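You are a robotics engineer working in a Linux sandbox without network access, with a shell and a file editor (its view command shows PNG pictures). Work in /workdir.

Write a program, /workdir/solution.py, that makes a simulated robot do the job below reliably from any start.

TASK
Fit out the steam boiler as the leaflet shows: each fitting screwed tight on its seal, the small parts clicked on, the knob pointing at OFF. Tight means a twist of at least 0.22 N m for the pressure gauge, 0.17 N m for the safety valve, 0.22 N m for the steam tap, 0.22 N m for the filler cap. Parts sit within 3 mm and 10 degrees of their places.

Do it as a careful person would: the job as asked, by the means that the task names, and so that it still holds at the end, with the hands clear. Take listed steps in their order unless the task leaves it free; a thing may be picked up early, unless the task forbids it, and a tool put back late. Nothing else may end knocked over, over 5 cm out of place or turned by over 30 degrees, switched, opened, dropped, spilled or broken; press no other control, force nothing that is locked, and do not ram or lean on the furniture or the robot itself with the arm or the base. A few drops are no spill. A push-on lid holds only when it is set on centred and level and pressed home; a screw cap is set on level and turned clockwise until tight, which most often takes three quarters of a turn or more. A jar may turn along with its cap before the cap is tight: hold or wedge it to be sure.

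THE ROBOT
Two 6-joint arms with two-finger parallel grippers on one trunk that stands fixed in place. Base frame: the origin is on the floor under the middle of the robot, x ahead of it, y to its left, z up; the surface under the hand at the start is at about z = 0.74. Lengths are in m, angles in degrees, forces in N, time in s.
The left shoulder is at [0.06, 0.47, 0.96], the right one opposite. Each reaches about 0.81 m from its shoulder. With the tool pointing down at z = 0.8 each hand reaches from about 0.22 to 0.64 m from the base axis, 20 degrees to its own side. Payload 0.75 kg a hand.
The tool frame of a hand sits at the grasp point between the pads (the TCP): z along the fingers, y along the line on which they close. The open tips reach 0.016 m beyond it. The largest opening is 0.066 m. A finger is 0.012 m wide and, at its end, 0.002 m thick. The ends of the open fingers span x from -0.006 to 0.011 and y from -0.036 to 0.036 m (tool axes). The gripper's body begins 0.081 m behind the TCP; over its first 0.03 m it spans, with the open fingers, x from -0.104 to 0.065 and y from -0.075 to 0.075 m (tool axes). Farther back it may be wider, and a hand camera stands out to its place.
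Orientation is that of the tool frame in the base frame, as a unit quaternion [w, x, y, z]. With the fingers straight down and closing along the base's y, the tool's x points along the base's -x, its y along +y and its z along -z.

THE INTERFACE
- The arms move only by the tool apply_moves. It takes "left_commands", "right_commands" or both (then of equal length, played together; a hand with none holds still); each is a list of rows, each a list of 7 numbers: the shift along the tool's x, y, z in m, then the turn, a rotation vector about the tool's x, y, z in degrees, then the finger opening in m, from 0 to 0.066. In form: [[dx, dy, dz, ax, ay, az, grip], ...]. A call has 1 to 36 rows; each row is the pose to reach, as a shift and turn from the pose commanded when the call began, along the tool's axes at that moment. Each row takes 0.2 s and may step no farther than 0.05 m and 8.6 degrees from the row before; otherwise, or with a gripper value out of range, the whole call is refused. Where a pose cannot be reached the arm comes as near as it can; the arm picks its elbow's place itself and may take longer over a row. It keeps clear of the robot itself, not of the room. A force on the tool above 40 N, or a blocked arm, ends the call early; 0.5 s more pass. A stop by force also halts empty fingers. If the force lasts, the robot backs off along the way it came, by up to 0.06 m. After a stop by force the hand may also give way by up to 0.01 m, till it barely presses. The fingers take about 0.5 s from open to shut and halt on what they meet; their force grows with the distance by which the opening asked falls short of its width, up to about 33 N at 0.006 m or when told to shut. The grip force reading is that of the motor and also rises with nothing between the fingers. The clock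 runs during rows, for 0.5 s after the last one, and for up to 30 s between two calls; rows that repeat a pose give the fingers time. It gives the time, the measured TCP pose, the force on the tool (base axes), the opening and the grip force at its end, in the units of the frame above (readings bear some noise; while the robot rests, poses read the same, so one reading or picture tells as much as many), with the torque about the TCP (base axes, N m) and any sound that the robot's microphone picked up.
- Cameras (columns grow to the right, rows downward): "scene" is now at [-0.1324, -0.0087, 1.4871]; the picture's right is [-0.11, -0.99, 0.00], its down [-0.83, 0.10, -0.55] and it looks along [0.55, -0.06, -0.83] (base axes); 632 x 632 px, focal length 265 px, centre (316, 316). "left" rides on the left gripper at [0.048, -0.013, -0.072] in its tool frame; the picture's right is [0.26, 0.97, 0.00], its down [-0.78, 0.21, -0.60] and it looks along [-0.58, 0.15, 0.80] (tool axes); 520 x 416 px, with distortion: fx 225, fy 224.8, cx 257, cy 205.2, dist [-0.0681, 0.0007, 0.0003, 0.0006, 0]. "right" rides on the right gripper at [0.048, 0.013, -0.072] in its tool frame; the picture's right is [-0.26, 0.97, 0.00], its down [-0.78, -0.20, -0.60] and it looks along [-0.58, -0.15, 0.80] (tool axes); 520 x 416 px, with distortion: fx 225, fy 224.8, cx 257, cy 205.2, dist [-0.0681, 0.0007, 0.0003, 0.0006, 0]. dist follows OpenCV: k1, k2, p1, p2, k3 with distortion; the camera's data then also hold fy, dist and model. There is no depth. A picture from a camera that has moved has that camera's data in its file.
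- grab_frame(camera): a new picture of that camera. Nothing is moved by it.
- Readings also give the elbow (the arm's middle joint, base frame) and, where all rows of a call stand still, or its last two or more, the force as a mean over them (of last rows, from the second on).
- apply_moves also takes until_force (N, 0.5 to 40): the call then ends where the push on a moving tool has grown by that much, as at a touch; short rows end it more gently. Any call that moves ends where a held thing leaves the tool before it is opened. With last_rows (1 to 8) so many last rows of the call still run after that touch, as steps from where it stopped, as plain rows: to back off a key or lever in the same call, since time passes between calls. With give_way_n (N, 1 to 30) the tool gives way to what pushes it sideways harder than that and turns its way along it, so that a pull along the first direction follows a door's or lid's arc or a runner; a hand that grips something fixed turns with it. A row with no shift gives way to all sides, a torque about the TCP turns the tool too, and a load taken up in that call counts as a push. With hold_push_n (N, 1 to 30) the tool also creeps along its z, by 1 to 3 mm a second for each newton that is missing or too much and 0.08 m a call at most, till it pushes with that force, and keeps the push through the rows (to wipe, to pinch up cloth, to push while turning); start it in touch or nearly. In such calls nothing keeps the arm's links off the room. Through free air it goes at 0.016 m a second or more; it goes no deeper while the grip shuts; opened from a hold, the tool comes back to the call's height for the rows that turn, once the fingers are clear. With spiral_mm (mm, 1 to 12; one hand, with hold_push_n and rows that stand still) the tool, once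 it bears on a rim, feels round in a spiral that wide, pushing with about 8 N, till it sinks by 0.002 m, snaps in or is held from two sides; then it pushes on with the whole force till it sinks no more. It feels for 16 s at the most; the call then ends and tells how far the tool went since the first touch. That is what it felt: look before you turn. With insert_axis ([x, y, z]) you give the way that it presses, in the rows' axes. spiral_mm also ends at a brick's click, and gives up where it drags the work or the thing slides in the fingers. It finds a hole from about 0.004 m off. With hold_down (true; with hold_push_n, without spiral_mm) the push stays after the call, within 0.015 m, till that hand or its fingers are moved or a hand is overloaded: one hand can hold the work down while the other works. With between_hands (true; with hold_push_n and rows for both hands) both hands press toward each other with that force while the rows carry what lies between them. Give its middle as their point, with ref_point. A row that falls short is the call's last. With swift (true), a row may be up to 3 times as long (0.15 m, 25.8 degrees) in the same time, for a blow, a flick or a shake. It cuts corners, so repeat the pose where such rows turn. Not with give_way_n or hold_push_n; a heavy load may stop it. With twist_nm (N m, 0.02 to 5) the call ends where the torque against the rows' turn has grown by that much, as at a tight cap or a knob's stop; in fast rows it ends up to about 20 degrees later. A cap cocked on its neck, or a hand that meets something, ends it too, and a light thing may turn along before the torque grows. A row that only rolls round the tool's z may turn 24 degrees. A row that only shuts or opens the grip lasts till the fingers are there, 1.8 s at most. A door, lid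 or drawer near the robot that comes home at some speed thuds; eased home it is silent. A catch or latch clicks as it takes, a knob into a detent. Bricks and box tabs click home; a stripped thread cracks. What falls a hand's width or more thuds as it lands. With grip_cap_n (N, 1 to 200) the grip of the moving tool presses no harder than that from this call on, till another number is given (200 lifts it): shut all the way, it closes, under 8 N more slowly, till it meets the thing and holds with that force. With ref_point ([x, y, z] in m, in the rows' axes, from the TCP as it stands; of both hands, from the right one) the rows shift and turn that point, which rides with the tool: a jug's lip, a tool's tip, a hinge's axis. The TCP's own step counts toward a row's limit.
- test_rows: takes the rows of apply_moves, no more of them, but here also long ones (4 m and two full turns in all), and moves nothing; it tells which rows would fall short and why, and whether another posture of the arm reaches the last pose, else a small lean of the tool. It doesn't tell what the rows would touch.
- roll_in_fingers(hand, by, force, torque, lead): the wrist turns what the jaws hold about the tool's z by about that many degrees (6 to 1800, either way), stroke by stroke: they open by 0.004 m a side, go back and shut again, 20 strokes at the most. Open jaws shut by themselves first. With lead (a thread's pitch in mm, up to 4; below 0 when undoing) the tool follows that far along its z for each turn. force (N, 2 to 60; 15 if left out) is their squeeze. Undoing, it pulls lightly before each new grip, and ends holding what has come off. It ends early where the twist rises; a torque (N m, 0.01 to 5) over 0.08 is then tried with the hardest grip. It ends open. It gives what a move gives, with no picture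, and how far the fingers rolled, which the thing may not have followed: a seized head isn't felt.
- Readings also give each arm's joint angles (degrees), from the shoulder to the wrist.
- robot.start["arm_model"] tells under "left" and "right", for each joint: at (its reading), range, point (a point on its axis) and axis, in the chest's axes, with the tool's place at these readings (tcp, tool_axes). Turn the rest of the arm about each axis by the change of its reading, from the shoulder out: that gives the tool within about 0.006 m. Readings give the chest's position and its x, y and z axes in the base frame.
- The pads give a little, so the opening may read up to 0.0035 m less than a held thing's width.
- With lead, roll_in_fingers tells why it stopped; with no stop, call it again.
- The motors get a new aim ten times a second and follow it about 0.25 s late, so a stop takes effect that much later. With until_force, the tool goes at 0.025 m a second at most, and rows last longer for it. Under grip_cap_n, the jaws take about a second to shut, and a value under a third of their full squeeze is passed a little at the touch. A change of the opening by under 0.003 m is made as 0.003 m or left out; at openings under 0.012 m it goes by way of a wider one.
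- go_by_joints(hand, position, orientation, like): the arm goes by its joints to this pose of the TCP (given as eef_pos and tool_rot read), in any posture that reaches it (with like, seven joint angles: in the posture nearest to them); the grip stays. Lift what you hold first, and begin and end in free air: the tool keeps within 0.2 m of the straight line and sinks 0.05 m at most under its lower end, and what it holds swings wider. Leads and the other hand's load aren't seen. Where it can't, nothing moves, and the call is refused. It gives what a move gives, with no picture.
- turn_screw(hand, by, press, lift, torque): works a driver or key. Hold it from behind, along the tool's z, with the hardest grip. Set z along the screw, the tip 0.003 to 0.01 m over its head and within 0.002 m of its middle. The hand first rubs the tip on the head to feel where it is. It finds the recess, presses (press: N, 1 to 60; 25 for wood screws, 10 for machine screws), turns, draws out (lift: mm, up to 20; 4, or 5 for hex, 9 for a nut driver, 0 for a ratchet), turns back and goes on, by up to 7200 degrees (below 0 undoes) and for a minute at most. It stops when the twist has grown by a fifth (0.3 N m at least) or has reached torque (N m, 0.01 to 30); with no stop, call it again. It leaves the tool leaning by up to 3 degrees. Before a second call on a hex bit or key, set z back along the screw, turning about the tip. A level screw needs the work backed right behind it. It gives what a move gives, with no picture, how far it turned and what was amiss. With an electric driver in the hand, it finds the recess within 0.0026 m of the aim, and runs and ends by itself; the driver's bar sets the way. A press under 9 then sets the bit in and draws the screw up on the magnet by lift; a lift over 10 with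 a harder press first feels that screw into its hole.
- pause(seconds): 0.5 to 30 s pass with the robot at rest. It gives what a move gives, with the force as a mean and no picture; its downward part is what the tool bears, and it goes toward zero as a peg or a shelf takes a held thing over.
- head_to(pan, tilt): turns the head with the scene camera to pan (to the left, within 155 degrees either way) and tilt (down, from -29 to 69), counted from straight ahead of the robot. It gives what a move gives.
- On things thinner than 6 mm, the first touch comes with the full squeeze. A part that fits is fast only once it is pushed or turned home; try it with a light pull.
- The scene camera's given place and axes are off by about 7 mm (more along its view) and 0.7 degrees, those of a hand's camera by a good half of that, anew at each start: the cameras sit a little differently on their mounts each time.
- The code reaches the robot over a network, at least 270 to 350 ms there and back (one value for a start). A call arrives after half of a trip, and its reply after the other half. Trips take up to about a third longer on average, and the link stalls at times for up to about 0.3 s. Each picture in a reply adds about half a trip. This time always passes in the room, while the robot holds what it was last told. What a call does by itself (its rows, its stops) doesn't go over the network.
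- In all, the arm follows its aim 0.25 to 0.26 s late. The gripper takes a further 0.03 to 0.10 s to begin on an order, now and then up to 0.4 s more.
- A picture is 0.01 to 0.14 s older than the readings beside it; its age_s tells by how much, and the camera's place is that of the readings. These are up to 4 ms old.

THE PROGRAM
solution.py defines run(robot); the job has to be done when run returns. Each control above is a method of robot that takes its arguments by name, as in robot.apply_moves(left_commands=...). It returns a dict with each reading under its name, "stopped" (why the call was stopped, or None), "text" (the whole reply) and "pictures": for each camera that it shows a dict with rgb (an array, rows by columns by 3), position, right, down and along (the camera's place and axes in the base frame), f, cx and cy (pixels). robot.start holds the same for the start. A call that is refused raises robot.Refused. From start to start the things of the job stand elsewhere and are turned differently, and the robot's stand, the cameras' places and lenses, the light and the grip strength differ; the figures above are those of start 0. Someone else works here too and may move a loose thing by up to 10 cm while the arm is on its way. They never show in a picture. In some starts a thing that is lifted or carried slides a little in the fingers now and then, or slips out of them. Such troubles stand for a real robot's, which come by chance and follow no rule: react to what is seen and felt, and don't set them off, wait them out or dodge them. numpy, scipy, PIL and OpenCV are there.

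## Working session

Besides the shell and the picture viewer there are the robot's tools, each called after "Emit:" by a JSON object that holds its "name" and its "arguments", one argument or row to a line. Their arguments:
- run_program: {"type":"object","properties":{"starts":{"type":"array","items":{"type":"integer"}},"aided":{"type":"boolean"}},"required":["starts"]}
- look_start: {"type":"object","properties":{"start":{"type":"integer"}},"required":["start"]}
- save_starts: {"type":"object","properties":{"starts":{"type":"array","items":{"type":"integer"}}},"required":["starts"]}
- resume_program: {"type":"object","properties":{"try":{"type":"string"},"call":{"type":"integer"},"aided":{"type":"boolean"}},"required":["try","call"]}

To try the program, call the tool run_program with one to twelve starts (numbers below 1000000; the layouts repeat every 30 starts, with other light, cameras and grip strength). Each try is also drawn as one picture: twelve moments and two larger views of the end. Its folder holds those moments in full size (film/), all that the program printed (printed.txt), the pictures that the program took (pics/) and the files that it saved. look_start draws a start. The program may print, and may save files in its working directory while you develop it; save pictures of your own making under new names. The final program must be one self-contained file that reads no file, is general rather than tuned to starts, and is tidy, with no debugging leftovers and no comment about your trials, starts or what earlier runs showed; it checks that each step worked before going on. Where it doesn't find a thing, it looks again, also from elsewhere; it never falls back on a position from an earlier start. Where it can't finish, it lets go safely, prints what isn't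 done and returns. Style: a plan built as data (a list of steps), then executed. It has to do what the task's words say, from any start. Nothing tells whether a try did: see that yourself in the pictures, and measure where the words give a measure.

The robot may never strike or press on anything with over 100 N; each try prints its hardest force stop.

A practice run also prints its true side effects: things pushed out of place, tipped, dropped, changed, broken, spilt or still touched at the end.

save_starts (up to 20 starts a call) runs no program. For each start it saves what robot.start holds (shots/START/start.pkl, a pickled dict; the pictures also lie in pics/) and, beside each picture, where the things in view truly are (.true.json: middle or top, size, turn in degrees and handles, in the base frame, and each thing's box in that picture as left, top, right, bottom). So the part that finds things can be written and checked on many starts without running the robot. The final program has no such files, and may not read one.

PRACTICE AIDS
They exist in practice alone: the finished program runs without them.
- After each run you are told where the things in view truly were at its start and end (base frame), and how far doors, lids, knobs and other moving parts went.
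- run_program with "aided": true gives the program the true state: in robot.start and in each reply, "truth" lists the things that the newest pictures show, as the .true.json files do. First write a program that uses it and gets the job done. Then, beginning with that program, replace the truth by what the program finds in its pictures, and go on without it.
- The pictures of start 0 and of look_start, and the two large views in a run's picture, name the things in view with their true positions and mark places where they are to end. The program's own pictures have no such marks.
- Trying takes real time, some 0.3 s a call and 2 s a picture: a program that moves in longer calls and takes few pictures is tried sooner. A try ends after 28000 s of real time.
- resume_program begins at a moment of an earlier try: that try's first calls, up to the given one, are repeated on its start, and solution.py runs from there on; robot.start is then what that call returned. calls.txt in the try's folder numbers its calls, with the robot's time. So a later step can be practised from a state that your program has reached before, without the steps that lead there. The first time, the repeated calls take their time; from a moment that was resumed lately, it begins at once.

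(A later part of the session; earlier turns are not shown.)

```bash
cd /workdir && cat src/f_things.py src/g_world.py
```

```text
# ---------------------------------------------------------------------------- the things of the job
# Sizes are in mm. A part's frame lies at its lower end, z along its axis; the boiler's on its top face.

BOILER_HEIGHT = 0.100
STUDS = {'GAUGE': (100, 13.6, 4.8, 2.2), 'SAFETY': (0, 15.15, 6.45, 3.75), 'STEAM': (-100, 16.85, 8.2, 5.4)}
SITES = {'WATER': (-36, 100), 'OUTLET': (-36, -105), 'red post': (-10, 30), 'green post': (-56, 30),
         'knob pin': (-39, -35), **{name: (56, stud[0]) for name, stud in STUDS.items()}}


def boiler_marks():
    solids = []
    for y, hexagon, radius, bore in STUDS.values():
        solids += [drum(BRASS, hexagon, 0, 4.6, at=(56, y), sides=6), drum(BRASS, radius, 4.6, 22.8, 0.65, at=(56, y)),
                   drum(HOLE, bore, 22.8, 22.85, at=(56, y), sides=14)]
    for site, colour, disc, radius in (('red post', RED, 11.9, 4.7), ('green post', GREEN, 13.4, 6.3)):
        solids += [drum(colour, disc, 0, 0.3, at=SITES[site]), drum(WHITE, radius, 0.3, 8.6, 0.65, at=SITES[site])]
    water, outlet = {'at': SITES['WATER'], 'sides': 32}, {'at': SITES['OUTLET']}
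    return solids + [drum(BRASS, 25.9, 0, 4.6, **water), drum(BRASS, 19.25, 4.6, 30.8, 0.65, **water),
                     drum(BLACK, 14.15, 30.8, 30.85, **water), drum(STEEL, 2.85, 0, 11.8, 0.65, at=SITES['knob pin']),
                     drum(STEEL, 10.9, 0, 20, **outlet), drum(HOLE, 5.05, 20, 20.05, **outlet)]


BOILER_BOX = loft(GREY, ((-88, 98), (-145.6, 145.6), -86), ((-88, 98), (-145.6, 145.6), -3.4),
                  ((-84.6, 94.6), (-142.2, 142.2), 0))
BOILER_CASE = Shape(BOILER_BOX)
BOILER_MARKS = Shape(*boiler_marks())
BOILER = Shape(BOILER_BOX, *BOILER_MARKS.solids)
BOILER_FOOT = Shape(block(BLACK, (-91, 101), (-149, 149), (-100, -74)), block(GREY, (-7, 17), (-172, 172), (-100, -94)))
BOILER_BULKS = [slab((-90, 100), (-148, 148), (-100, 0)), slab((-7, 17), (-172, 172), (-100, -93)),
                post(26, 0, 4.6, SITES['WATER']), post(19.3, 0, 31, SITES['WATER']), post(11, 0, 20, SITES['OUTLET']),
                post(4.7, 0, 8.6, SITES['red post']), post(6.3, 0, 8.6, SITES['green post']),
                post(2.9, 0, 12, SITES['knob pin'])]
for y_, hexagon_, radius_, _ in STUDS.values():
    BOILER_BULKS += [post(hexagon_, 0, 4.6, (56, y_)), post(radius_, 0, 23, (56, y_))]

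LEAFLET = Shape(block(WHITE, (0, 3), (-210, 210), (0, 306)).moved(rot('y', 30)))
LEAFLET_BULK = slab((-4, 40), (-220, 220), (0, 315)).moved(rot('y', 30))
TABLE_TOP = slab((-212, 400), (-650, 650), (-200, 100))
OFF_TABLE = Shape(block(GREY, (-3000, -212), (-3000, 3000), (-110, -100)),
                  *(block(GREY, (-212, 3000), (650 * s, 3000 * s), (-110, -100)) for s in (1, -1)))
ROOM_BULKS = [slab((-300, 190), (-900, 900), (700, 850))] + [post(100, 740, 1020, (60, y)) for y in (-470, 470)]

FINGER = [Shape(loft(BLACK, ((-26.4, 23.35), (7.13 * s, 32.9 * s), -55), ((-0.65, 9.17), (0, 1.93 * s), 16)))
          for s in (1, -1)]
KNUCKLE = [Shape(drum(BLACK, 13, 7.5 * s, 31 * s, sides=16, frame=shift(0.0166, 0, -0.0511) @ rot('x', -90)),
                 block(BLACK, (-25, 28), (7.5 * s, 32 * s), (-85, -55))) for s in (1, -1)]


AZIMUTHS = np.arange(0, 360, 15)
LEANS = np.arange(-142.5, 143, 7.5)
HALF_TIP = 4.9


class Hold:
    """A way to put the fingertips on a thing: how low on its axis they come (how high, from its lower end), how
    wide it is between them, how far past the axis they reach, the step between the azimuths at which they fit,
    and how far beside the axis they meet. With no depth, their lowest corners stand on the thing. A loose hold
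    shuts only to that width, and names the most force with which the thing still comes off its peg."""

    def __init__(self, low, width, depth=5.5, step=15, aside=0, leans=(0, 135), loose=0, high=99):
        self.low, self.width, self.loose = low * MM, width * MM, loose
        self.middle = np.array([0, 0, max(low + 4, 2)]) * MM
        sine, cosine = np.sin(np.radians(LEANS)), np.cos(np.radians(LEANS))
        dip = depth * np.abs(cosine) + HALF_TIP * np.abs(sine) * (depth > 0)
        self.points = TIP + np.c_[HALF_TIP * np.sign(LEANS) * (depth == 0), 0 * sine, 0 * sine - depth] * MM
        heights = np.where(np.abs(LEANS) > 90, np.minimum(low + dip, high - dip), low + dip)
        self.tools = shift(z=heights[:, None] * MM) @ rot('z', AZIMUTHS) @ shift(y=aside * MM) \
            @ (rot('y', 180 - LEANS) @ shift(*-self.points.T))[:, None]
        self.fits = (np.abs(LEANS) == np.clip(np.abs(LEANS), *leans))[:, None] & (AZIMUTHS % step == 0)
        self.any_spin, self.widest = step == 15, 2 * (aside - 1.5) * MM if aside else WIDE

    def opening(self, play):
        return min(self.widest, self.width + 2 * play)


class Thing:
    """Something on the table: how it looks, the room it takes, and how a hand may take it."""

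    def __init__(self, name, colour, solids, bulks, tilts=(0,), period=0, holds=(), squeeze=30):
        self.name, self.colour, self.shape, self.bulks, self.holds = name, colour, Shape(*solids), bulks, holds
        self.tilts = tilts            # of its axis, in the poses in which it can rest; the usual one first
        self.period = period          # its look repeats after this turn about its axis; 0 if it is round
        self.squeeze = squeeze        # N, with which it is carried
        self.whole = self.shape       # what it looks like with all that it carries at the start
        self.middle = self.patch(colour)
        self.clues = [colour] + [BRASS] * (colour == PALE)  # a dial may face away, and then its foot shows
        self.height = self.shape.corners[:, 2].max()
        self.haunts = []              # poses in which it is looked for first
        self.T, self.fitted, self.jammed, self.clicked = None, False, False, False
        self.misses, self.turned, self.tried = 0, 0, []
        if name not in PEG_SEATS:
            for hold in holds:
                gaps = clearance(shift(z=2) @ hold.tools, hand_balls(hold.opening(0.002)),
                                 [bulk.moved(shift(z=2)) for bulk in bulks])
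                hold.fits &= gaps.reshape(hold.fits.shape) > 0

    def patch(self, colour):
        """The point on its axis round which it has this colour."""
        return UP * self.shape.skin[0][self.shape.skin[2] == colour, 2].mean()

    @property
    def centre(self):
        return apply(self.T, self.middle)

    def resting(self, tilt, x, y, floor):
        """Its pose when it rests at that tilt with its middle over x, y."""
        T = max(rot('y', tilt) @ rot('z', np.arange(0, 360, 30)) @ pose(-self.middle), key=self.lowest)
        return shift(x, y, floor - self.lowest(T)) @ T

    def surface(self, T):
        """Points on its outside at pose T, as balls of no size."""
        points = np.vstack([bulk.moved(T).surface() for bulk in self.bulks])
        return np.c_[points, np.zeros(len(points))]

    def lowest(self, T):
        return apply(T, self.shape.corners)[:, 2].min()


def seal(name, colour, inner, outer, past, force):
    """A ring is cradled between fingertips that reach past it, or taken by its wall where it lies flat."""
    holds = [Hold(-past, 2 * outer - 2.1, past + 2, leans=(0, 60), loose=force),
             Hold(1.4, 6.5, 3, aside=(outer + inner - 1) / 2, leans=(0, 55))]
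    return Thing(name, colour, ring(colour, inner, outer, 4), [post(outer, 0, 4)], holds=holds, squeeze=20)


def lens(name, colour, radius):
    return Thing(name, colour, [drum(colour, radius, 0, 17, 0.8)], [post(radius, 0, 17)], (0, 90, 180),
                 holds=[Hold(6, 2 * radius, high=15)])


SEAL_PEGS = {'black seal': ((-35, -35), 18.2), 'green seal': ((35, -35), 7.7), 'blue seal': ((35, 40), 4.0),
             'red seal': ((-35, 40), 5.7)}
PEG_SEATS = {name: shift(x * MM, y * MM, 0.022) for name, ((x, y), _) in SEAL_PEGS.items()}
FITTING_PEGS = [((40, 38), 18), ((-39, 39), 7.5), ((-39, -45), 4.5), ((40, -45), 6)]
RAKES = ('safety valve', 'steam tap')  # their last hold is the one for raking
SPOUT = shift(z=0.03) @ rot('y', 90)


def make_things():
    """Everything that lies about, in the order in which it is best looked for."""
    board = block(WOOD, (-80, 80), (-80, 80), (0, 10))
    pegs = [solid for at, radius in SEAL_PEGS.values()
            for solid in (drum(WOOD, radius + 3.7, 10, 22, at=at), drum(WOOD, radius, 22, 27.6, at=at))]
    lobes = [drum(RED, 6.4, 0, 16, at=rot('z', a)[:2, 0] * 13.6, sides=14) for a in range(0, 360, 60)]
    things = [
        Thing('seal board', WOOD, [board] + pegs, [slab((-80, 80), (-80, 80), (0, 10))]
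              + [bulk for at, radius in SEAL_PEGS.values()
                 for bulk in (post(radius + 3.7, 10, 22, at), post(radius, 22, 27.6, at))], period=360),
        Thing('fitting board', WOOD, [board] + [drum(VAGUE, radius, 10, 20, at=at) for at, radius in FITTING_PEGS],
              [slab((-80, 80), (-80, 80), (0, 10))] + [post(radius, 10, 20, at) for at, radius in FITTING_PEGS],
              period=360),
        Thing('stopper stand', WOOD, [drum(WOOD, 22, 0, 20), drum(HOLE, 5, 20, 20.05)], [post(22, 0, 20)]),
        seal('black seal', BLACK, 19.8, 25.8, 8.5, 1.6), seal('green seal', GREEN, 9.05, 15.05, 8.5, 1.6),
        seal('red seal', RED, 7.25, 13.35, 4, 24), seal('blue seal', BLUE, 5.55, 11.75, 4, 24),
        Thing('filler cap', BLACK, [drum(BLACK, 24.6, 0, 46, 0.8, sides=32)], [post(25, 0, 46)], (0, 90, 180),
              holds=[Hold(30, 49.6, 7, high=34)]),
        Thing('pressure gauge', PALE,
              [drum(BRASS, 11.5, 0, 22, sides=6, phase=30), drum(BRASS, 8.5, 22, 27.5),
               drum(VAGUE, 24.75, 27.5, 45, 1.6, sides=32), drum(PALE, 22.4, 45, 45.05, sides=32)],
              [post(11.5, 0, 27.5), post(24.8, 27.5, 45)], (0, 63, 90, 180), 60, [Hold(31, 49.5, high=43)]),
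        Thing('strainer', STEEL,
              [drum(STEEL, 12.5, 0, 22), drum(STEEL, 18, 22, 24, sides=32), block(STEEL, (-7, 7), (-2.5, 2.5), (24, 38))],
              [post(12.5, 0, 22), post(18, 22, 24), slab((-7, 7), (-2.5, 2.5), (24, 38))], (0, 80), 180,
              [Hold(27.5, 5, 4.5, 180), Hold(6, 25)]),
        Thing('red handwheel', RED, [drum(RED, 20, 0, 16, sides=6)] + lobes, [post(19, 0, 16)], (0, 90, 180), 60,
              [Hold(4, 38, high=14)]),
        Thing('safety valve', BRASS,
              [drum(BRASS, 13, 0, 18, sides=6, phase=30), drum(BRASS, 10.45, 18, 30.1),
               lathe(BRASS, [(12.5, 30.1), (12.5, 53.8), (6.3, 57)]), drum(RED, 3, 57, 62, sides=14),
               drum(RED, 6.55, 62, 66), drum(HOLE, 6.8, -0.05, 0)],
              [post(12.7, 0, 54), post(6.6, 54, 66)], (89, 0), 60,
              [Hold(40, 25), Hold(31, 25), Hold(1, 27, leans=(135, 150), high=11)]),
        Thing('steam tap', BRASS,
              [drum(BRASS, 14.75, 0, 18, sides=6, phase=30), drum(BRASS, 12.15, 18, 45.9, 0.65),
               drum(STEEL, 2.8, 45.9, 57.5, 0.7, sides=14), drum(HOLE, 8.4, -0.05, 0),
               lathe(BRASS, [(5.1, 10), (5.2, 20), (4, 25.8)], sides=14, frame=SPOUT)],
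              [post(14.5, 0, 18), post(12.2, 18, 46), post(3, 46, 58), post(5.5, 0, 26).moved(SPOUT)], (95, 0), 360,
              [Hold(37.5, 24.3), Hold(1, 30, leans=(135, 150), high=11)]),
        Thing('heat knob', BLACK,
              [drum(BLACK, 16.4, 0, 20, 0.9), block(WHITE, (0.8, 15.1), (-2.15, 2.15), (20, 20.1))],
              [post(16.4, 0, 20)], (0, 90, 180), 360, [Hold(7, 32.8, high=17)]),
        Thing('blue stopper', BLUE, [lathe(STEEL, [(3.2, 0), (4.2, 1), (4.2, 16.2)]), drum(BLUE, 10, 16.2, 36, 0.7)],
              [post(4.2, 0, 16), post(10, 16, 36)], (91, 180), holds=[Hold(23, 20, high=33)]),
        lens('green lens', GREEN, 10), lens('red lens', RED, 8.5)]
    things = {thing.name: thing for thing in things}
    things['seal board'].whole = Shape(board, *pegs, *(solid.moved(seat) for name, seat in PEG_SEATS.items()
                                                       for solid in things[name].shape.solids))
    return things


# ---------------------------------------------------------------------------- what is known of the scene

# The unknowns of the calibration, with their usual sizes: for each arm its joint offsets, its camera's
# mount and its footing; then the height and tilt of the robot's stand, and the boiler's shift and turn.
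ARM_DOUBT = [1.0, 0.6, 0.6, 3.0, 2.0, 3.5] + [3.5 * MM] * 3 + [0.35] * 3 + [1.5 * MM] * 3 + [0.15] * 2
DOUBT = np.diag(ARM_DOUBT * 2 + [2 * MM, 0.3, 0.3, 0.012, 0.012, 1.2]) ** 2
OWN = {'left': slice(0, 17), 'right': slice(17, 34)}
CELL = 0.004
FAINT, LIKELY, SURE = 0.26, 0.38, 0.72
GRID = np.stack(np.meshgrid(np.arange(0.235, 0.83, CELL), np.arange(-0.66, 0.66, CELL), indexing='ij'), -1)


def from_above(side, point, tilt=0.0, azimuth=0.0, roll=0.0):
    """A tool pose pointing down at a point, leaning outward from the shoulder or by an azimuth from that."""
    outward = heading(np.asarray(point) - SHOULDER[side])
    return shift(*np.moveaxis(point, -1, 0)) @ rot('z', outward + azimuth) @ rot('y', 180 - tilt) @ rot('z', roll)


def on_peg(thing, T):
    return thing.name in PEG_SEATS and abs(T[2, 3] - TABLE - PEG_SEATS[thing.name][2, 3]) < 0.006


class World:
    """The arms' true joint angles, the boiler's place and the things' places, all worked out from pictures."""

    def __init__(self, robot):
        self.robot = robot
        self.arms = {}
        self.arms.update({side: Arm(robot, side, self.arms) for side in SIDES})
        self.things = make_things()
        self.rng = np.random.default_rng(0)
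        self.errors, self.doubt = np.zeros(len(DOUBT)), DOUBT
        self.first_views, self.last_views = {}, {}
        self.boiler_guess = self.leaflet = None

    # The calibration

    def mount(self, side, errors):
        return nudge(nominal_mount(side), errors[..., OWN[side]][..., 6:12])

    def stand(self, side, errors):
        zero = 0 * errors[..., :1]
        footing = nudge(np.eye(4), np.concatenate([errors[..., OWN[side]][..., 12:], zero], -1), SHOULDER[side])
        whole = np.concatenate([zero, zero, errors[..., 34:37], zero], -1)
        return nudge(np.eye(4), whole, np.array([0.45, 0, TABLE])) @ footing

    def camera(self, view, errors=None):
        errors = self.errors if errors is None else errors
        tool = forward(view.side, view.read + errors[..., OWN[view.side]][..., :6])
        return self.stand(view.side, errors) @ tool @ self.mount(view.side, errors)

    def boiler_at(self, errors):
        return shift(errors[..., 37], errors[..., 38]) @ self.boiler_guess @ rot('z', errors[..., 39])

    @property
    def boiler(self):
        return self.boiler_at(self.errors)

    def adopt(self, errors, doubt):
        self.errors, self.doubt = errors, doubt
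        for side, arm in self.arms.items():
            arm.offset, arm.mount, arm.stand = errors[OWN[side]][:6], self.mount(side, errors), self.stand(side, errors)

    def calibrate(self, targets, search_with=(), least=0.25):
        """Updates the calibration from (view, shape, place, others), if the pictures bear the fit out."""
< truncated lines 258-283 >
...pen fingers in its picture."""
        self.first_views[view.side] = view
        self.calibrate(self.finger_targets(view), [[finger] for finger in FINGER])

    def calibrate_on_boiler(self, view, searching=False):
        view.shows_boiler = self.calibrate([self.boiler_target(view)], [[BOILER, BOILER_MARKS]] * searching)
        return view.shows_boiler

    def calibrate_afresh(self, views):
        """Solves for the whole calibration from all these views at once."""
        targets = [self.boiler_target(view) for view in views if view.shows_boiler]
        targets += [target for view in views for target in self.finger_targets(view)]
        errors, doubt, _ = fit(targets, DOUBT, self.errors, (4, 3, 2, 2))
        self.adopt(errors, doubt)

    def find_fixtures(self, picture):
        """A first place for the boiler, and the leaflet's, from a picture of the head camera."""
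        view = View(picture)
        back = inverse(pose(picture['position'], np.array([picture['right'], picture['down'], picture['along']]).T))
        backdrop = Backdrop(view, [])

        def place(x, height):
            return shift(x[..., 0], x[..., 1], height + x[..., 2]) @ rot('z', x[..., 3])

        def locate(shapes, xs, ys, height, turn_doubt):
            seeds = np.array([(x, y, 0, 0) for x in xs for y in ys])
            doubt = np.diag([0.008, 0.008, 0.005, turn_doubt]) ** 2
            x, score = search(lambda x: np.mean([backdrop.overlap(shape, back @ place(x, height))
                                                 for shape in shapes], 0), doubt, seeds)
            x += fit([(view, shapes[0], lambda dx: back @ place(x + dx, height), [])], doubt)[0]
            return place(x * [1, 1, 0, 1], height), score

        across = np.arange(-0.2, 0.21, 0.012)
        boiler, score = locate([BOILER, BOILER_MARKS], np.arange(0.36, 0.61, 0.012), across, TABLE + BOILER_HEIGHT, 1)
        self.boiler_guess = pose(boiler[:3, 3])
        self.leaflet = locate([LEAFLET], np.arange(0.64, 0.79, 0.02), across[::2], TABLE, 4)[0]
        return score > 0.25

    # What stands where

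    def placed(self, without=()):
        held = [arm.held for arm in self.arms.values()]
        return [thing for thing in self.things.values()
                if thing.T is not None and thing not in without and thing not in held]

    def bulks(self, without=()):
        bulks = ROOM_BULKS + [LEAFLET_BULK.moved(self.leaflet)] + [bulk.moved(self.boiler) for bulk in BOILER_BULKS]
        return bulks + [bulk.moved(thing.T) for thing in self.placed(without) for bulk in thing.bulks]

    def hand_bodies(self, view, without=()):
        back = inverse(self.arms[view.side].mount)
        load = [] if view.held is None or view.held in without else [(view.held.shape, back @ view.in_hand)]
        return [(shape, back @ shift(y=s * view.width / 2)) for pair in (FINGER, KNUCKLE)
                for shape, s in zip(pair, (1, -1))] + load

    def bodies(self, view, without=()):
        """All known bodies in the frame of a view's camera."""
        back = inverse(self.camera(view))
        standing = [(shape, self.boiler) for shape in (BOILER, BOILER_FOOT, OFF_TABLE)] + [(LEAFLET, self.leaflet)]
        standing += [(thing.shape, thing.T) for thing in self.placed(without)]
        return self.hand_bodies(view, without) + [(shape, back @ T) for shape, T in standing]

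    def floor(self, xy):
        """The height of what a thing would rest on at these places."""
        supports = [bulk.moved(self.boiler) for bulk in BOILER_BULKS]
        supports += [bulk.moved(thing.T) for thing in self.placed() if thing.colour == WOOD for bulk in thing.bulks]
        height = np.full(xy.shape[:-1], TABLE)
        for bulk in supports:
            inside = bulk.distance(np.concatenate([xy, np.full(height.shape + (1,), bulk.T[2, 3])], -1)) < 0
            height = np.maximum(height, inside * (bulk.T[2, 3] + bulk.half[2]))
        return height

    # Looking

    def view_of(self, arm, picture):
        view = View(picture)
        view.side, view.read, view.width = arm.side, arm.read, arm.width
        view.held, view.in_hand, view.window = arm.held, arm.in_hand, None
        self.last_views[arm.side] = view
        return view

    def look(self, arm):
        return self.view_of(arm, self.robot.grab_frame(camera=arm.side)['pictures'][arm.side])

    def sharpness(self, view, camera, points, distance):
        """From 0 to 1, how well a view from that pose would show each point, past the open or loaded fingers."""
        view = self.first_views[view.side] if view.held is None else view
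        if view.window is None:
            clear = np.isinf(Backdrop(view, self.hand_bodies(view)).distance)
            view.window = cv2.erode(clear.astype(np.uint8), np.ones((7, 7) if view.held is None else (3, 3))) > 0
        local = apply(inverse(camera), points)
        pixels, far = view.project(local), norm(local, axis=1)
        shows = view.contains(pixels, 20) & (local[:, 2] > 0.6 * far) & view.window[view.cells(pixels, 4)]
        rays = unit(points - camera[:3, 3])
        for solid, T in ((BOILER_BOX, self.boiler), (LEAFLET.solids[0], self.leaflet)):
            shows &= solid.hit(apply(inverse(T), camera[:3, 3]), rays @ T[:3, :3]) > far
        return shows * np.minimum(1, (distance / far) ** 2) * ramp(-rays[:, 2], 0.2, 0.65)

    def coverage(self, views, points, distance):
        return sum(self.sharpness(view, self.camera(view), points, distance) for view in views)

    def balls(self, arm):
        balls = hand_balls(max(arm.grip, arm.width))
        return balls if arm.held is None else np.vstack([balls, arm.held.surface(arm.in_hand) + [0, 0, 0, 0.002]])

    def vantage(self, arm, points, worth, distance, bulks, unlike=()):
        """How much of what is worth seeing a hand's camera can show, and from which joint angles;
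        postures like those of the given views count less."""
        count, uniform = 2000, self.rng.uniform
        back = uniform(0.7, 1.25, count) * distance - 0.075
        tools = from_above(arm.side, points[self.rng.choice(len(points), count, p=worth / worth.sum())],
                           uniform(0, 55, count), uniform(-130, 130, count), uniform(-180, 180, count)) \
            @ shift(uniform(-0.05, 0.4, count) * back - 0.01, 0, -back)
        q = arm.joints_for(tools)
        usable = np.flatnonzero((slack(q) > 2) & (tools[:, 1, 3] * SIGN[arm.side] > -0.15))[:250]
        if len(usable):
            usable = usable[clearance(tools[usable], self.balls(arm), bulks) > 0.022][:110]
        like = (self.first_views if arm.held is None else self.last_views)[arm.side]
        gains = np.array([worth @ self.sharpness(like, tools[i] @ arm.mount, points, distance) for i in usable])
        gains /= 1 + np.abs(q[usable] - arm.q).max(1) / 700
        for view in unlike:
            gains *= ramp(norm((q[usable] - view.read) * [2, 1.5, 1.5, 1, 1, 0.7], axis=1), 10, 130)
        return (gains.max(), q[usable[gains.argmax()]]) if len(gains) else (0.0, None)

    # Finding things

    def refine(self, thing, T, views, doubt, shape=None, reaches=(6, 5, 4, 3, 2, 2)):
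        """The pose near T at which the thing's outline lies on the pictures' edges, and how well it does."""
        shape, centre = shape or thing.shape, thing.middle
        scenes = [(view, inverse(self.camera(view)), self.bodies(view, [thing])) for view in views]
        x, _, outlines = fit([(view, shape, lambda x, back=back: back @ vary(T, centre, x), others)
                              for view, back, others in scenes], np.diag(doubt) ** 2, reaches=reaches)
        return vary(T, centre, x), outlines

    def best_spin(self, thing, T, views, shape):
        """T turned about its axis to where a spout, a mark or a corner shows."""
        spins = T @ rot('z', np.arange(0, thing.period or 1, 90 if thing.colour == WOOD else 15))
        lowest = np.array([thing.lowest(spin) for spin in spins])
        spins = spins[lowest > lowest.max() - 0.003]
        scenes = [(view, inverse(self.camera(view)), self.bodies(view, [thing])) for view in views]
        return T if len(spins) == 1 else max(spins, key=lambda spin: sum(
            Outline(view, shape, back @ spin, others, 3).support for view, back, others in scenes))

    def uneven(self, thing, T):
        under = apply(T, thing.middle)[:2] + thing.shape.radius * np.vstack([(0, 0), rot('z', AZIMUTHS)[:, :2, 0]])
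        return thing.colour != WOOD and not on_peg(thing, T) and np.ptp(self.floor(under)) > 0.003

    def rest_doubt(self, thing, T, spread, swing):
        """How far a resting thing may be from T, in the order of vary(); on level ground its tilt is known."""
        uneven, lying = self.uneven(thing, T), abs(T[2, 2]) < 0.8
        tipping = 4 if uneven else 2 if lying else 0.3
        return np.array([spread, spread, (4 if uneven else 2) * MM, tipping, tipping, swing if lying else 0.1, 10])

    def grounded(self, thing, T, rest):
        """T on the peg that it is close to, or else at the height of a resting pose if the ground is even."""
        board = self.things['seal board']
        if thing.name in PEG_SEATS and board.T is not None and norm(gap(board.T @ PEG_SEATS[thing.name], T)[:3]) < 0.012:
            return board.T @ PEG_SEATS[thing.name]
        return T if self.uneven(thing, T) else above(T, apply(rest, thing.middle)[2] - apply(T, thing.middle)[2])

    def sightings(self, thing, colour, backdrops):
        """The places where most views show a patch of one of the thing's colours."""
        height = apply(thing.resting(thing.tilts[0], 0, 0, 0), thing.patch(colour))[2]
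        points = np.dstack([GRID, self.floor(GRID) + height])
        seen = weight = 0
        for backdrop in backdrops:
            local = apply(inverse(self.camera(backdrop.view)), points)
            shows, likeness = backdrop.evidence(local, colour)
            shows = shows / (norm(local, axis=-1) ** 2 + 0.05) * 0.1
            seen, weight = seen + shows * likeness, weight + shows
        size = 0.4 * thing.shape.radius / CELL
        near, wide = (cv2.GaussianBlur(seen / (weight + 0.15), (0, 0), size * k) for k in (1, 2.5))
        response = near - 0.7 * wide
        peaks = (response == cv2.dilate(response, np.ones((2 * int(2 * size) + 3,) * 2))) & (response > 0.06)
        return GRID[peaks][np.argsort(-response[peaks])[:4]]

    def try_at(self, thing, T, backdrops, pivot=None):
        """The merit of the best pose for the thing resting about as at T, turned anyhow round a pivot, and that pose."""
        shape, tilt = thing.whole, angle_between(T[:3, 2], UP)
        probes = apply(T, shape.centre) + 0.6 * shape.radius * np.vstack([np.eye(3), -np.eye(3)[:2]])
        shown = [self.coverage([backdrop.view], probes, 0.1).mean() for backdrop in backdrops]
        backdrops = [backdrops[i] for i in np.argsort(shown)[::-1][:3] if shown[i] > 0.15 * max(shown)]
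        if not backdrops:
            return 0.0, None
        views, lying = [backdrop.view for backdrop in backdrops], 20 < tilt < 160
        pivot = thing.middle if pivot is None else pivot
        backs = [inverse(self.camera(view)) for view in views]

        def overlap(poses):
            return np.mean([backdrop.overlap(shape, back @ poses) for backdrop, back in zip(backdrops, backs)], 0)

        yaws, spins = range(0, 360 if lying else 1, 20), range(0, thing.period or 1, 90 if lying else 15)
        seeds = np.array([(0, 0, 0, 0, 0, yaw, spin) for yaw in yaws for spin in spins], float)
        doubt = self.rest_doubt(thing, T, 0.002 + 0.12 * shape.radius, 12)
        x, score = search(lambda x: overlap(vary(T, pivot, x)), np.diag(doubt) ** 2, seeds)
        best = (0.0, None)
        for flip in (0, 180)[:1 + lying]:
            if score > 0.1 and best[0] < SURE:
                found, _ = self.refine(thing, vary(T, pivot, x + flip * np.eye(7)[5]), views, doubt, shape, (6, 4))
                found = self.best_spin(thing, found, views, shape)
                found, outlines = self.refine(thing, found, views, doubt, shape, (4, 3, 2))
                merit = agreement(outlines) + 0.3 * overlap(found[None])[0] - 0.1 * (abs(tilt - thing.tilts[0]) > 20)
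                best = max(best, (merit, self.grounded(thing, found, T)), key=lambda claim: claim[0])
        return best

    def claim(self, thing, backdrops):
        """The merit of the thing's likeliest pose in these views, and that pose."""
        board, best = self.things['seal board'], (0.0, None)
        pegs = [board.T @ PEG_SEATS[thing.name]] if thing.name in PEG_SEATS and board.T is not None else []
        starts = [(T, thing.middle) for T in pegs + thing.haunts]
        for colour in thing.clues:
            places, patch = self.sightings(thing, colour, backdrops), thing.patch(colour)
            for tilt in thing.tilts:
                beside = apply(thing.resting(tilt, 0, 0, 0), patch)[:2]
                starts += [(thing.resting(tilt, *xy - beside, self.floor(xy)), patch) for xy in places]
        for T, pivot in starts:
            if best[0] < SURE:
                best = max(best, self.try_at(thing, T, backdrops, pivot), key=lambda found: found[0])
        return best

    def identify(self, views):
        """Places the things that are not yet placed: the wooden ones in turn, then whichever shows best."""
        missing = [thing for thing in self.things.values() if thing.T is None]
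        for group in [[t] for t in missing if t.colour == WOOD] + [[t for t in missing if t.colour != WOOD]]:
            claims = {}
            while group:
                if len(claims) < len(group):
                    backdrops = [Backdrop(view, self.bodies(view)) for view in views]
                    claims.update({thing: self.claim(thing, backdrops) for thing in group if thing not in claims})
                winner = max(group, key=lambda thing: claims[thing][0])
                if claims[winner][0] < LIKELY:
                    break
                winner.T = claims.pop(winner)[1]
                group.remove(winner)
                claims = {thing: (merit, T) for thing, (merit, T) in claims.items() if T is None or norm(
                    apply(T, thing.middle) - winner.centre) > 0.7 * (thing.shape.radius + winner.shape.radius)}

    def review(self, views):
        """Places anew whatever these views show not to be where it was, and what is missing."""
        gone = {}
        for thing in self.placed():
            if not thing.fitted and self.coverage(views, thing.centre[None], 0.2)[0] > 0.9:
                backdrops = [Backdrop(view, self.bodies(view, [thing])) for view in views]
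                if self.try_at(thing, thing.T, backdrops)[0] < LIKELY:
                    gone[thing], thing.T = thing.T, None
        self.identify(views)
        for thing, T in gone.items():
            thing.T = T if thing.T is None else thing.T
```

```bash
cd /workdir && sed -n 60,100p src/g_world.py; cat src/h_moves.py src/i_grasps.py
```

```text
    def adopt(self, errors, doubt):
        self.errors, self.doubt = errors, doubt
        for side, arm in self.arms.items():
            arm.offset, arm.mount, arm.stand = errors[OWN[side]][:6], self.mount(side, errors), self.stand(side, errors)

    def calibrate(self, targets, search_with=(), least=0.25):
        """Updates the calibration from (view, shape, place, others), if the pictures bear the fit out."""
        targets = [(view, shape, lambda x, place=place: place(self.errors + x), others)
                   for view, shape, place, others in targets]
        start, reaches = None, (3, 2, 2)
        if search_with:
            backdrops = [Backdrop(view, others) for view, _, _, others in targets]
            seeds = self.rng.multivariate_normal(0 * self.errors, 0.6 * self.doubt, 500)
            start, _ = search(lambda x: np.mean([backdrop.overlap(shape, target[2](x)) for backdrop, target, shapes
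                                                 in zip(backdrops, targets, search_with) for shape in shapes], 0),
                              0.3 * self.doubt, seeds, rounds=10)
            reaches = (9, 7, 5, 4, 3, 2, 2)
        x, doubt, outlines = fit(targets, self.doubt, start, reaches)
        trusted = bool(agreement(outlines) > least and sum(outline.support for outline in outlines) > 40)
        if trusted:
            self.adopt(self.errors + x, doubt)
        return trusted

    def finger_targets(self, view):
        return [(view, finger, lambda errors, s=s: inverse(self.mount(view.side, errors)) @ shift(y=s * view.width / 2),
                 self.hand_bodies(view)[2:]) for finger, s in zip(FINGER, (1, -1))]

    def boiler_target(self, view):
        others = [body for body in self.bodies(view) if body[0] is not BOILER]
        return view, BOILER, lambda errors: inverse(self.camera(view, errors)) @ self.boiler_at(errors), others

    def calibrate_mount(self, view):
        """Fits the camera's mount to the open fingers in its picture."""
        self.first_views[view.side] = view
        self.calibrate(self.finger_targets(view), [[finger] for finger in FINGER])

    def calibrate_on_boiler(self, view, searching=False):
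        view.shows_boiler = self.calibrate([self.boiler_target(view)], [[BOILER, BOILER_MARKS]] * searching)
        return view.shows_boiler



# ---------------------------------------------------------------------------- getting about and looking round

TABLE_CLUTTER = slab((230, 900), (-700, 700), (740, 815))
BOILER_CLUTTER = slab((-90, 100), (-148, 148), (0, 45))
SURVEY_POINTS = GRID[::7, ::7].reshape(-1, 2)


class Mover(World):
    """Moves one arm at a time, while the other waits aside."""

    def rest_posture(self, side):
        return solve(side, from_above(side, [0.30, 0.42 * SIGN[side], 1.06]))

    def go(self, arm, q, bulks=None):
        """Takes an arm to these joint angles by a free way."""
        for other in self.arms.values():
            if other is not arm and np.abs(other.q - self.rest_posture(other.side))[:3].max() > 12:
                self.travel(other, self.rest_posture(other.side), bulks)
        self.travel(arm, q, bulks)

    def travel(self, arm, q, bulks):
        bulks = self.bulks() if bulks is None else bulks
        if not arm.in_step:
            arm.jump(arm.q)
        for margin in (0.028, 0.015, 0.006):
            path = route(arm, arm.q, q, self.balls(arm), bulks, margin)
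            if path is not None:
                break
        else:
            raise Trouble(f'no free way for the {arm.side} arm')
        arm.insist(arm.follow(path[1:], pace=0.9 if margin > 0.02 and not arm.cradling else 0.5))

    def sweep(self, arm, points, worth, views, distance, most, bulks):
        """Takes pictures of those points that the views so far show least, while that pays."""
        arm.grip = WIDE if arm.held is None else arm.grip
        for _ in range(most if worth.any() else 0):
            wanted = worth * 0.3 ** self.coverage(views, points, distance)
            gain, q = self.vantage(arm, points, wanted, distance, bulks)
            if gain < 0.02 * worth.sum():
                return
            self.go(arm, q, bulks)
            views.append(self.look(arm))
            self.calibrate_on_boiler(views[-1])

    def field(self, side):
        """Points just over the table and the boiler, and how far each is this arm's to look at."""
        points = np.c_[SURVEY_POINTS, self.floor(SURVEY_POINTS) + 0.015]
        open_ = (norm(points - SHOULDER[side], axis=1) < 0.8) & (LEAFLET_BULK.moved(self.leaflet).distance(points) > 0.02)
        return points, open_ * ramp(points[:, 1] * SIGN[side], -0.08, 0.02) * ramp(np.abs(points[:, 1]), 0.7, 0.55)

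    def survey(self):
        """Calibrates both arms on the boiler and finds what lies on the table."""
        views = [self.view_of(arm, self.robot.start['pictures'][side]) for side, arm in self.arms.items()]
        for view in views:
            self.calibrate_mount(view)
        for side, arm in self.arms.items():
            arm.jump(self.rest_posture(side))
        if not self.find_fixtures(self.robot.grab_frame(camera='scene')['pictures']['scene']):
            raise Trouble('the boiler is not in sight')
        for view in views:
            self.calibrate_on_boiler(view, searching=True)
        for side, arm in self.arms.items():
            own = [view for view in views if view.side == side and view.shows_boiler]
            for distance in (0.3, 0.24, 0.22, 0.2, 0.2, 0.24, 0.24):
                if len(own) < 5:
                    marks, bulks = apply(self.boiler, BOILER_MARKS.centres), self.bulks() + [TABLE_CLUTTER]
                    self.go(arm, self.vantage(arm, marks + 0.005 * UP, np.ones(len(marks)), distance, bulks, own)[1], bulks)
                    views.append(self.look(arm))
                    own += [views[-1]] * self.calibrate_on_boiler(views[-1], searching=len(own) < 4)
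            if len(own) < 4:
                raise Trouble(f'the {side} camera cannot make out the boiler')
            points, worth = self.field(side)
            self.sweep(arm, points, worth * (points[:, 2] < 0.8), views, 0.3, 7, bulks)
        self.calibrate_afresh(views)
        self.identify(views)
        for arm in list(self.arms.values())[::-1] * 2:
            if any(thing.T is None for thing in self.things.values()):
                points, worth = self.field(arm.side)
                self.sweep(arm, points, worth * (points[:, 2] < 0.8), views, 0.2, 4, self.bulks() + [TABLE_CLUTTER])
                self.identify(views)

    def find(self, thing, places, views=()):
        """Looks for a thing in the given views, then in new ones: round the places where it may be, and farther and
        farther off."""
        bulks, views = self.bulks() + [TABLE_CLUTTER, BOILER_CLUTTER.moved(self.boiler)], list(views)
        thing.T = None
        if views:
            self.identify(views)
        arms = sorted(self.arms.values(), key=lambda arm: norm(places[-1] - SHOULDER[arm.side]))
        for radius, distance, most in ((0.06, 0.19, 3), (0.15, 0.22, 3), (0.3, 0.26, 4), (2, 0.26, 7), (2, 0.2, 8)):
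            for arm in arms:
                if thing.T is not None:
                    return
                points, worth = self.field(arm.side)
                off, count = norm(points[:, None, :2] - np.array(places)[:, :2], axis=2).min(1), len(views)
                self.sweep(arm, points, worth * (off < radius), views, distance, most, bulks)
                if len(views) > count:
                    self.review(views)
        if thing.T is None:
            raise Hopeless(f'the {thing.name} is nowhere to be seen')


# ---------------------------------------------------------------------------- choosing how to take a thing

HOVER = 0.04
DESCENT = list(shift(z=np.array([0, 0.015, HOVER])))
REGRASP_COST = 2.0
TAKEABLE = 4.0
SHOVE = 0.035
ATTITUDES = np.array([(tilt, azimuth, roll) for tilt in range(0, 66, 8) for roll in range(0, 360, 20)
                      for azimuth in range(-60, 61, 15 if tilt else 360)], float).T
Grasp = namedtuple('Grasp', 'arm hold tool point index')
Pusher = namedtuple('Pusher', 'arm width end load')
Shove = namedtuple('Shove', 'cost pusher tool way', defaults=[None] * 3)


def awkwardness(arm, tools, width, bulks, moves=DESCENT):
    """The cost of each tool pose, with these moves from it; infinite where there is no reach or no room."""
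    cost = (angle_between(tools[:, :3, 2], -UP) / 60) ** 2
    cost[cost > 1.4] = np.inf
    spare, room = np.full(len(tools), 99.0), np.full(len(tools), 1.0)
    q = arm.joints_for(tools)
    cost += ramp(q[:, 2], 70, 40) ** 2 + ramp(q[:, 4], 35, 15) ** 2
    for move in moves:
        open_ = np.isfinite(cost)
        spare[open_] = np.minimum(spare[open_], slack(arm.joints_for(move @ tools[open_])))
        cost[spare < 0] = np.inf
    for move in moves:
        open_ = np.isfinite(cost)
        if open_.any():
            room[open_] = np.minimum(room[open_], clearance(move @ tools[open_], hand_balls(width), bulks))
        cost[room < 1.5 * MM] = np.inf
    return cost + ramp(spare, 16, 0) ** 2 + 2 * ramp(room, 9 * MM, 0) ** 2


def pusher(arm, rake=None, in_hand=None):
    """A hand's shut fingertips, or the top end of a part that it holds by the foot."""
    if rake is None:
        return Pusher(arm, 0, TIP - 4 * MM * UP, hand_balls(0)[:12])
    return Pusher(arm, rake.holds[-1].width, apply(in_hand, (rake.height - 3 * MM) * UP), rake.surface(in_hand))


class Planner(Mover):
    """Chooses the arm, the grasp, and any shove or stop on the table by which a thing gets to its place."""

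    def grasp_costs(self, holds, T, bulks, play=0.005, dropping=False):
        """The cost of each grasp on a thing at pose T, by arm, hold, lean and azimuth."""
        costs = np.full((2, len(holds), len(LEANS), len(AZIMUTHS)), np.inf, np.float32)
        for i, arm in enumerate(self.arms.values()):
            for j, hold in enumerate(holds):
                tools = above(T, max(0, MM - hold.low) * dropping) @ hold.tools[hold.fits.any(1)]
                costs[i, j, hold.fits.any(1)] = awkwardness(arm, tools.reshape(-1, 4, 4), hold.opening(play),
                                                            bulks).reshape(tools.shape[:2]) + 0.3 * j
        return costs

    def grasp_at(self, holds, index):
        side, kind, lean, azimuth = index
        hold = holds[kind]
        return Grasp(self.arms[SIDES[side]], hold, hold.tools[lean, azimuth], hold.points[lean], tuple(index))

    def best_grasp(self, hold, T, bulks, across):
        """The easiest grasp without play; its fingers close square to a level direction, if one is given."""
        costs = self.grasp_costs([hold], T, bulks, 0) + 5 * ((T @ hold.tools)[..., :3, 1] @ across) ** 2
        if np.isinf(costs.min()):
            raise Trouble('there is no room for a hand')
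        return self.grasp_at([hold], np.unravel_index(costs.argmin(), costs.shape))

    def by_spin(self, thing, T, spins, bulks, dropping=False):
        """The poses that T gives at these steps of spin, and what each grasp costs there."""
        costs = self.grasp_costs(thing.holds, T, bulks, 0.004, dropping)
        return [(T @ rot('z', AZIMUTHS[k]), np.roll(costs, -k, -1)) for k in spins]

    def free_spots(self, thing, bulks):
        """Free places on the table: one between the arms and one in front of each."""
        points = np.c_[GRID[8::3, ::3].reshape(-1, 2), np.full(GRID[8::3, ::3].size // 2, TABLE + 0.01)]
        inland = -TABLE_TOP.moved(self.boiler).distance(points) - 0.015
        room = np.min([inland] + [bulk.distance(points) for bulk in bulks], 0) - thing.shape.radius
        crowding = np.where(room > 0.006, 0.08 * ramp(room, 0.05, 0), np.inf)
        far = [norm(points - SHOULDER[side], axis=1) for side in SIDES]
        wishes = [np.maximum(*far)] + [norm(points[:, :2] - (0.42, 0.33 * SIGN[side]), axis=1) / 3 for side in SIDES]
        return [points[np.argmin(wish + crowding), :2] for wish in wishes]

    def stops(self, thing, bulks, dropping, tilts=None):
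        """The poses in which the thing could be set down on its way, with the grasps' costs."""
        found = []
        for x, y in self.free_spots(thing, bulks):
            for tilt in tilts or thing.tilts:
                T = thing.resting(tilt, 0, 0, TABLE)
                spins = [k for k, spin in enumerate(AZIMUTHS) if thing.lowest(T @ rot('z', spin)) > TABLE - 2 * MM]
                for yaw in [0] if tilt == 0 else range(0, 360 * (tilt < 160), 30):
                    found += self.by_spin(thing, shift(x, y) @ rot('z', yaw) @ T, spins, bulks, dropping)
        return found

    def taking_costs(self, thing, T, bulks):
        """The costs of the grasps that fit. A rising hand strays along its reach, so rings are best pinched across it."""
        costs = np.where([hold.fits for hold in thing.holds], self.grasp_costs(thing.holds, T, bulks), np.inf)
        hold = thing.holds[0]
        if hold.loose:
            for i, side in enumerate(SIDES):
                costs[i, 0] += ((T @ hold.tools)[..., :3, 1] @ unit(T[:3, 3] - SHOULDER[side])) ** 2
            costs[:, 0] += 2 * ramp(np.abs(LEANS[:, None]), 30, 60)
            if thing.lowest(T) < self.floor(apply(T, thing.shape.corners)[:, :2]).min() - hold.low * abs(T[2, 2]):
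                costs[:, 0] = np.inf
        return costs

    def plan_transfer(self, thing, goals, bulks):
        """The first carry of the cheapest way to one of the goals: its cost, the grasp, the pose to set the
        thing at, and whether that is a goal."""
        taking = self.taking_costs(thing, thing.T, bulks)
        own = np.where([hold.fits for hold in thing.holds], 0, np.inf).astype(np.float32)
        places, onward = goals, 2 * np.array([cost for _, cost in goals]) + own
        for side, kind, lean, _ in thing.tried:
            onward[:, side, kind, max(lean - 1, 0):lean + 2] += 1.5
        if (taking + onward).min() > REGRASP_COST + 1:
            stops = self.stops(thing, bulks, False)
            places, retaking = goals + stops, np.array([cost for _, cost in stops]) + own
            setting = np.array([cost for _, cost in self.stops(thing, bulks, True)]) + own \
                if thing.name in PEG_SEATS else retaking
            for _ in range(2):
                rest = (retaking + onward.min(0)).min((1, 2, 3, 4), keepdims=True)
                onward = np.vstack([onward[:len(goals)], setting + rest + REGRASP_COST])
        total = taking + onward
        place, *index = np.unravel_index(total.argmin(), total.shape)
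        return total.min(), self.grasp_at(thing.holds, index), places[place][0], place < len(goals)

    def escapes(self, thing, bulks):
        """The straight ways along which a thing could slide to where it can be taken: cost, direction and length."""
        points, edge, found = thing.surface(above(thing.T, 3 * MM))[:, :3], TABLE_TOP.moved(self.boiler), []
        least = min(0, *(bulk.distance(points).min() for bulk in bulks)) - MM
        for way in rot('z', AZIMUTHS)[:, :3, 0]:
            for length in np.arange(0.02, 0.2, 0.02):
                swept = points + way * np.array([length, length - 0.01])[:, None, None]
                if min(bulk.distance(swept).min() for bulk in bulks) < least or edge.distance(swept).max() > -0.015:
                    break
                cost = self.taking_costs(thing, pose(way * length) @ thing.T, bulks).min()
                if cost < TAKEABLE - 0.4:
                    found.append((length / SHOVE + cost / 2, way, length))
                    break
        return sorted(found, key=lambda escape: escape[0])

    def shove_at(self, pusher, thing, T, way, bulks, bound=np.inf):
        """The easiest shove along a way for a thing at pose T: low down and with room to spare, if that can be."""
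        own, heights = [bulk.moved(T) for bulk in thing.bulks], thing.surface(T)[:, 2]
        moves, balls = np.array(DESCENT + [pose(way * SHOVE)]), np.vstack([pusher.load, hand_balls(pusher.width)])
        best = Shove(bound)
        for rise in np.arange(0, max(np.ptp(heights) - 0.014, MM), 0.005):
            line = np.r_[apply(T, thing.shape.centre)[:2], heights.min() + 0.011 + rise] - np.outer(range(80), way * MM)
            room = np.min([bulk.distance(line + lift * UP) for bulk in own for lift in (0, 0.01, 0.02)], 0)
            for standoff, handicap in ((0.018, 70 * rise), (0.012, 70 * rise + 0.5)):
                if handicap > best.cost or room[0] > -MM:
                    break
                tools = from_above(pusher.arm.side, line[np.argmax(room > standoff)], *ATTITUDES) @ pose(-pusher.end)
                costs = awkwardness(pusher.arm, tools, pusher.width, bulks, moves) + handicap
                for i in np.argsort(costs)[:min(60, np.sum(costs < best.cost))]:
                    path = moves @ tools[i]
                    if min(clearance(path[:-1], balls, own).min(), clearance(path, pusher.load, bulks).min()) > 2 * MM:
                        best = Shove(costs[i], pusher, tools[i], way)
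                        break
        return best if best.pusher else Shove(np.inf)

    def plan_shove(self, pusher, thing, escapes, bulks):
        """The first shove along the cheapest escape that this pusher can see through."""
        best = Shove(np.inf)
        for cost, way, length in escapes:
            first = self.shove_at(pusher, thing, thing.T, way, bulks, 2 * (best.cost - cost))
            last = pose(way * (length - 0.025)) @ thing.T
            if first.pusher and (length < 0.05 or self.shove_at(pusher, thing, last, way, bulks).pusher):
                best = first._replace(cost=cost + first.cost / 2)
        return best

    def rake_costs(self, rake, thing, escapes, bulks):
        """For each grasp on the rake, the cost of shoving the thing clear with it."""
        hold, costs = rake.holds[-1], np.full((2, len(rake.holds), len(LEANS), len(AZIMUTHS)), np.inf, np.float32)
        for i, arm in enumerate(self.arms.values()):
            for lean in np.flatnonzero(hold.fits.any(1)):
                costs[i, -1, lean] = self.plan_shove(pusher(arm, rake, inverse(hold.tools[lean, 0])), thing, escapes, bulks).cost
        return costs - min(costs.min(), 99)
```

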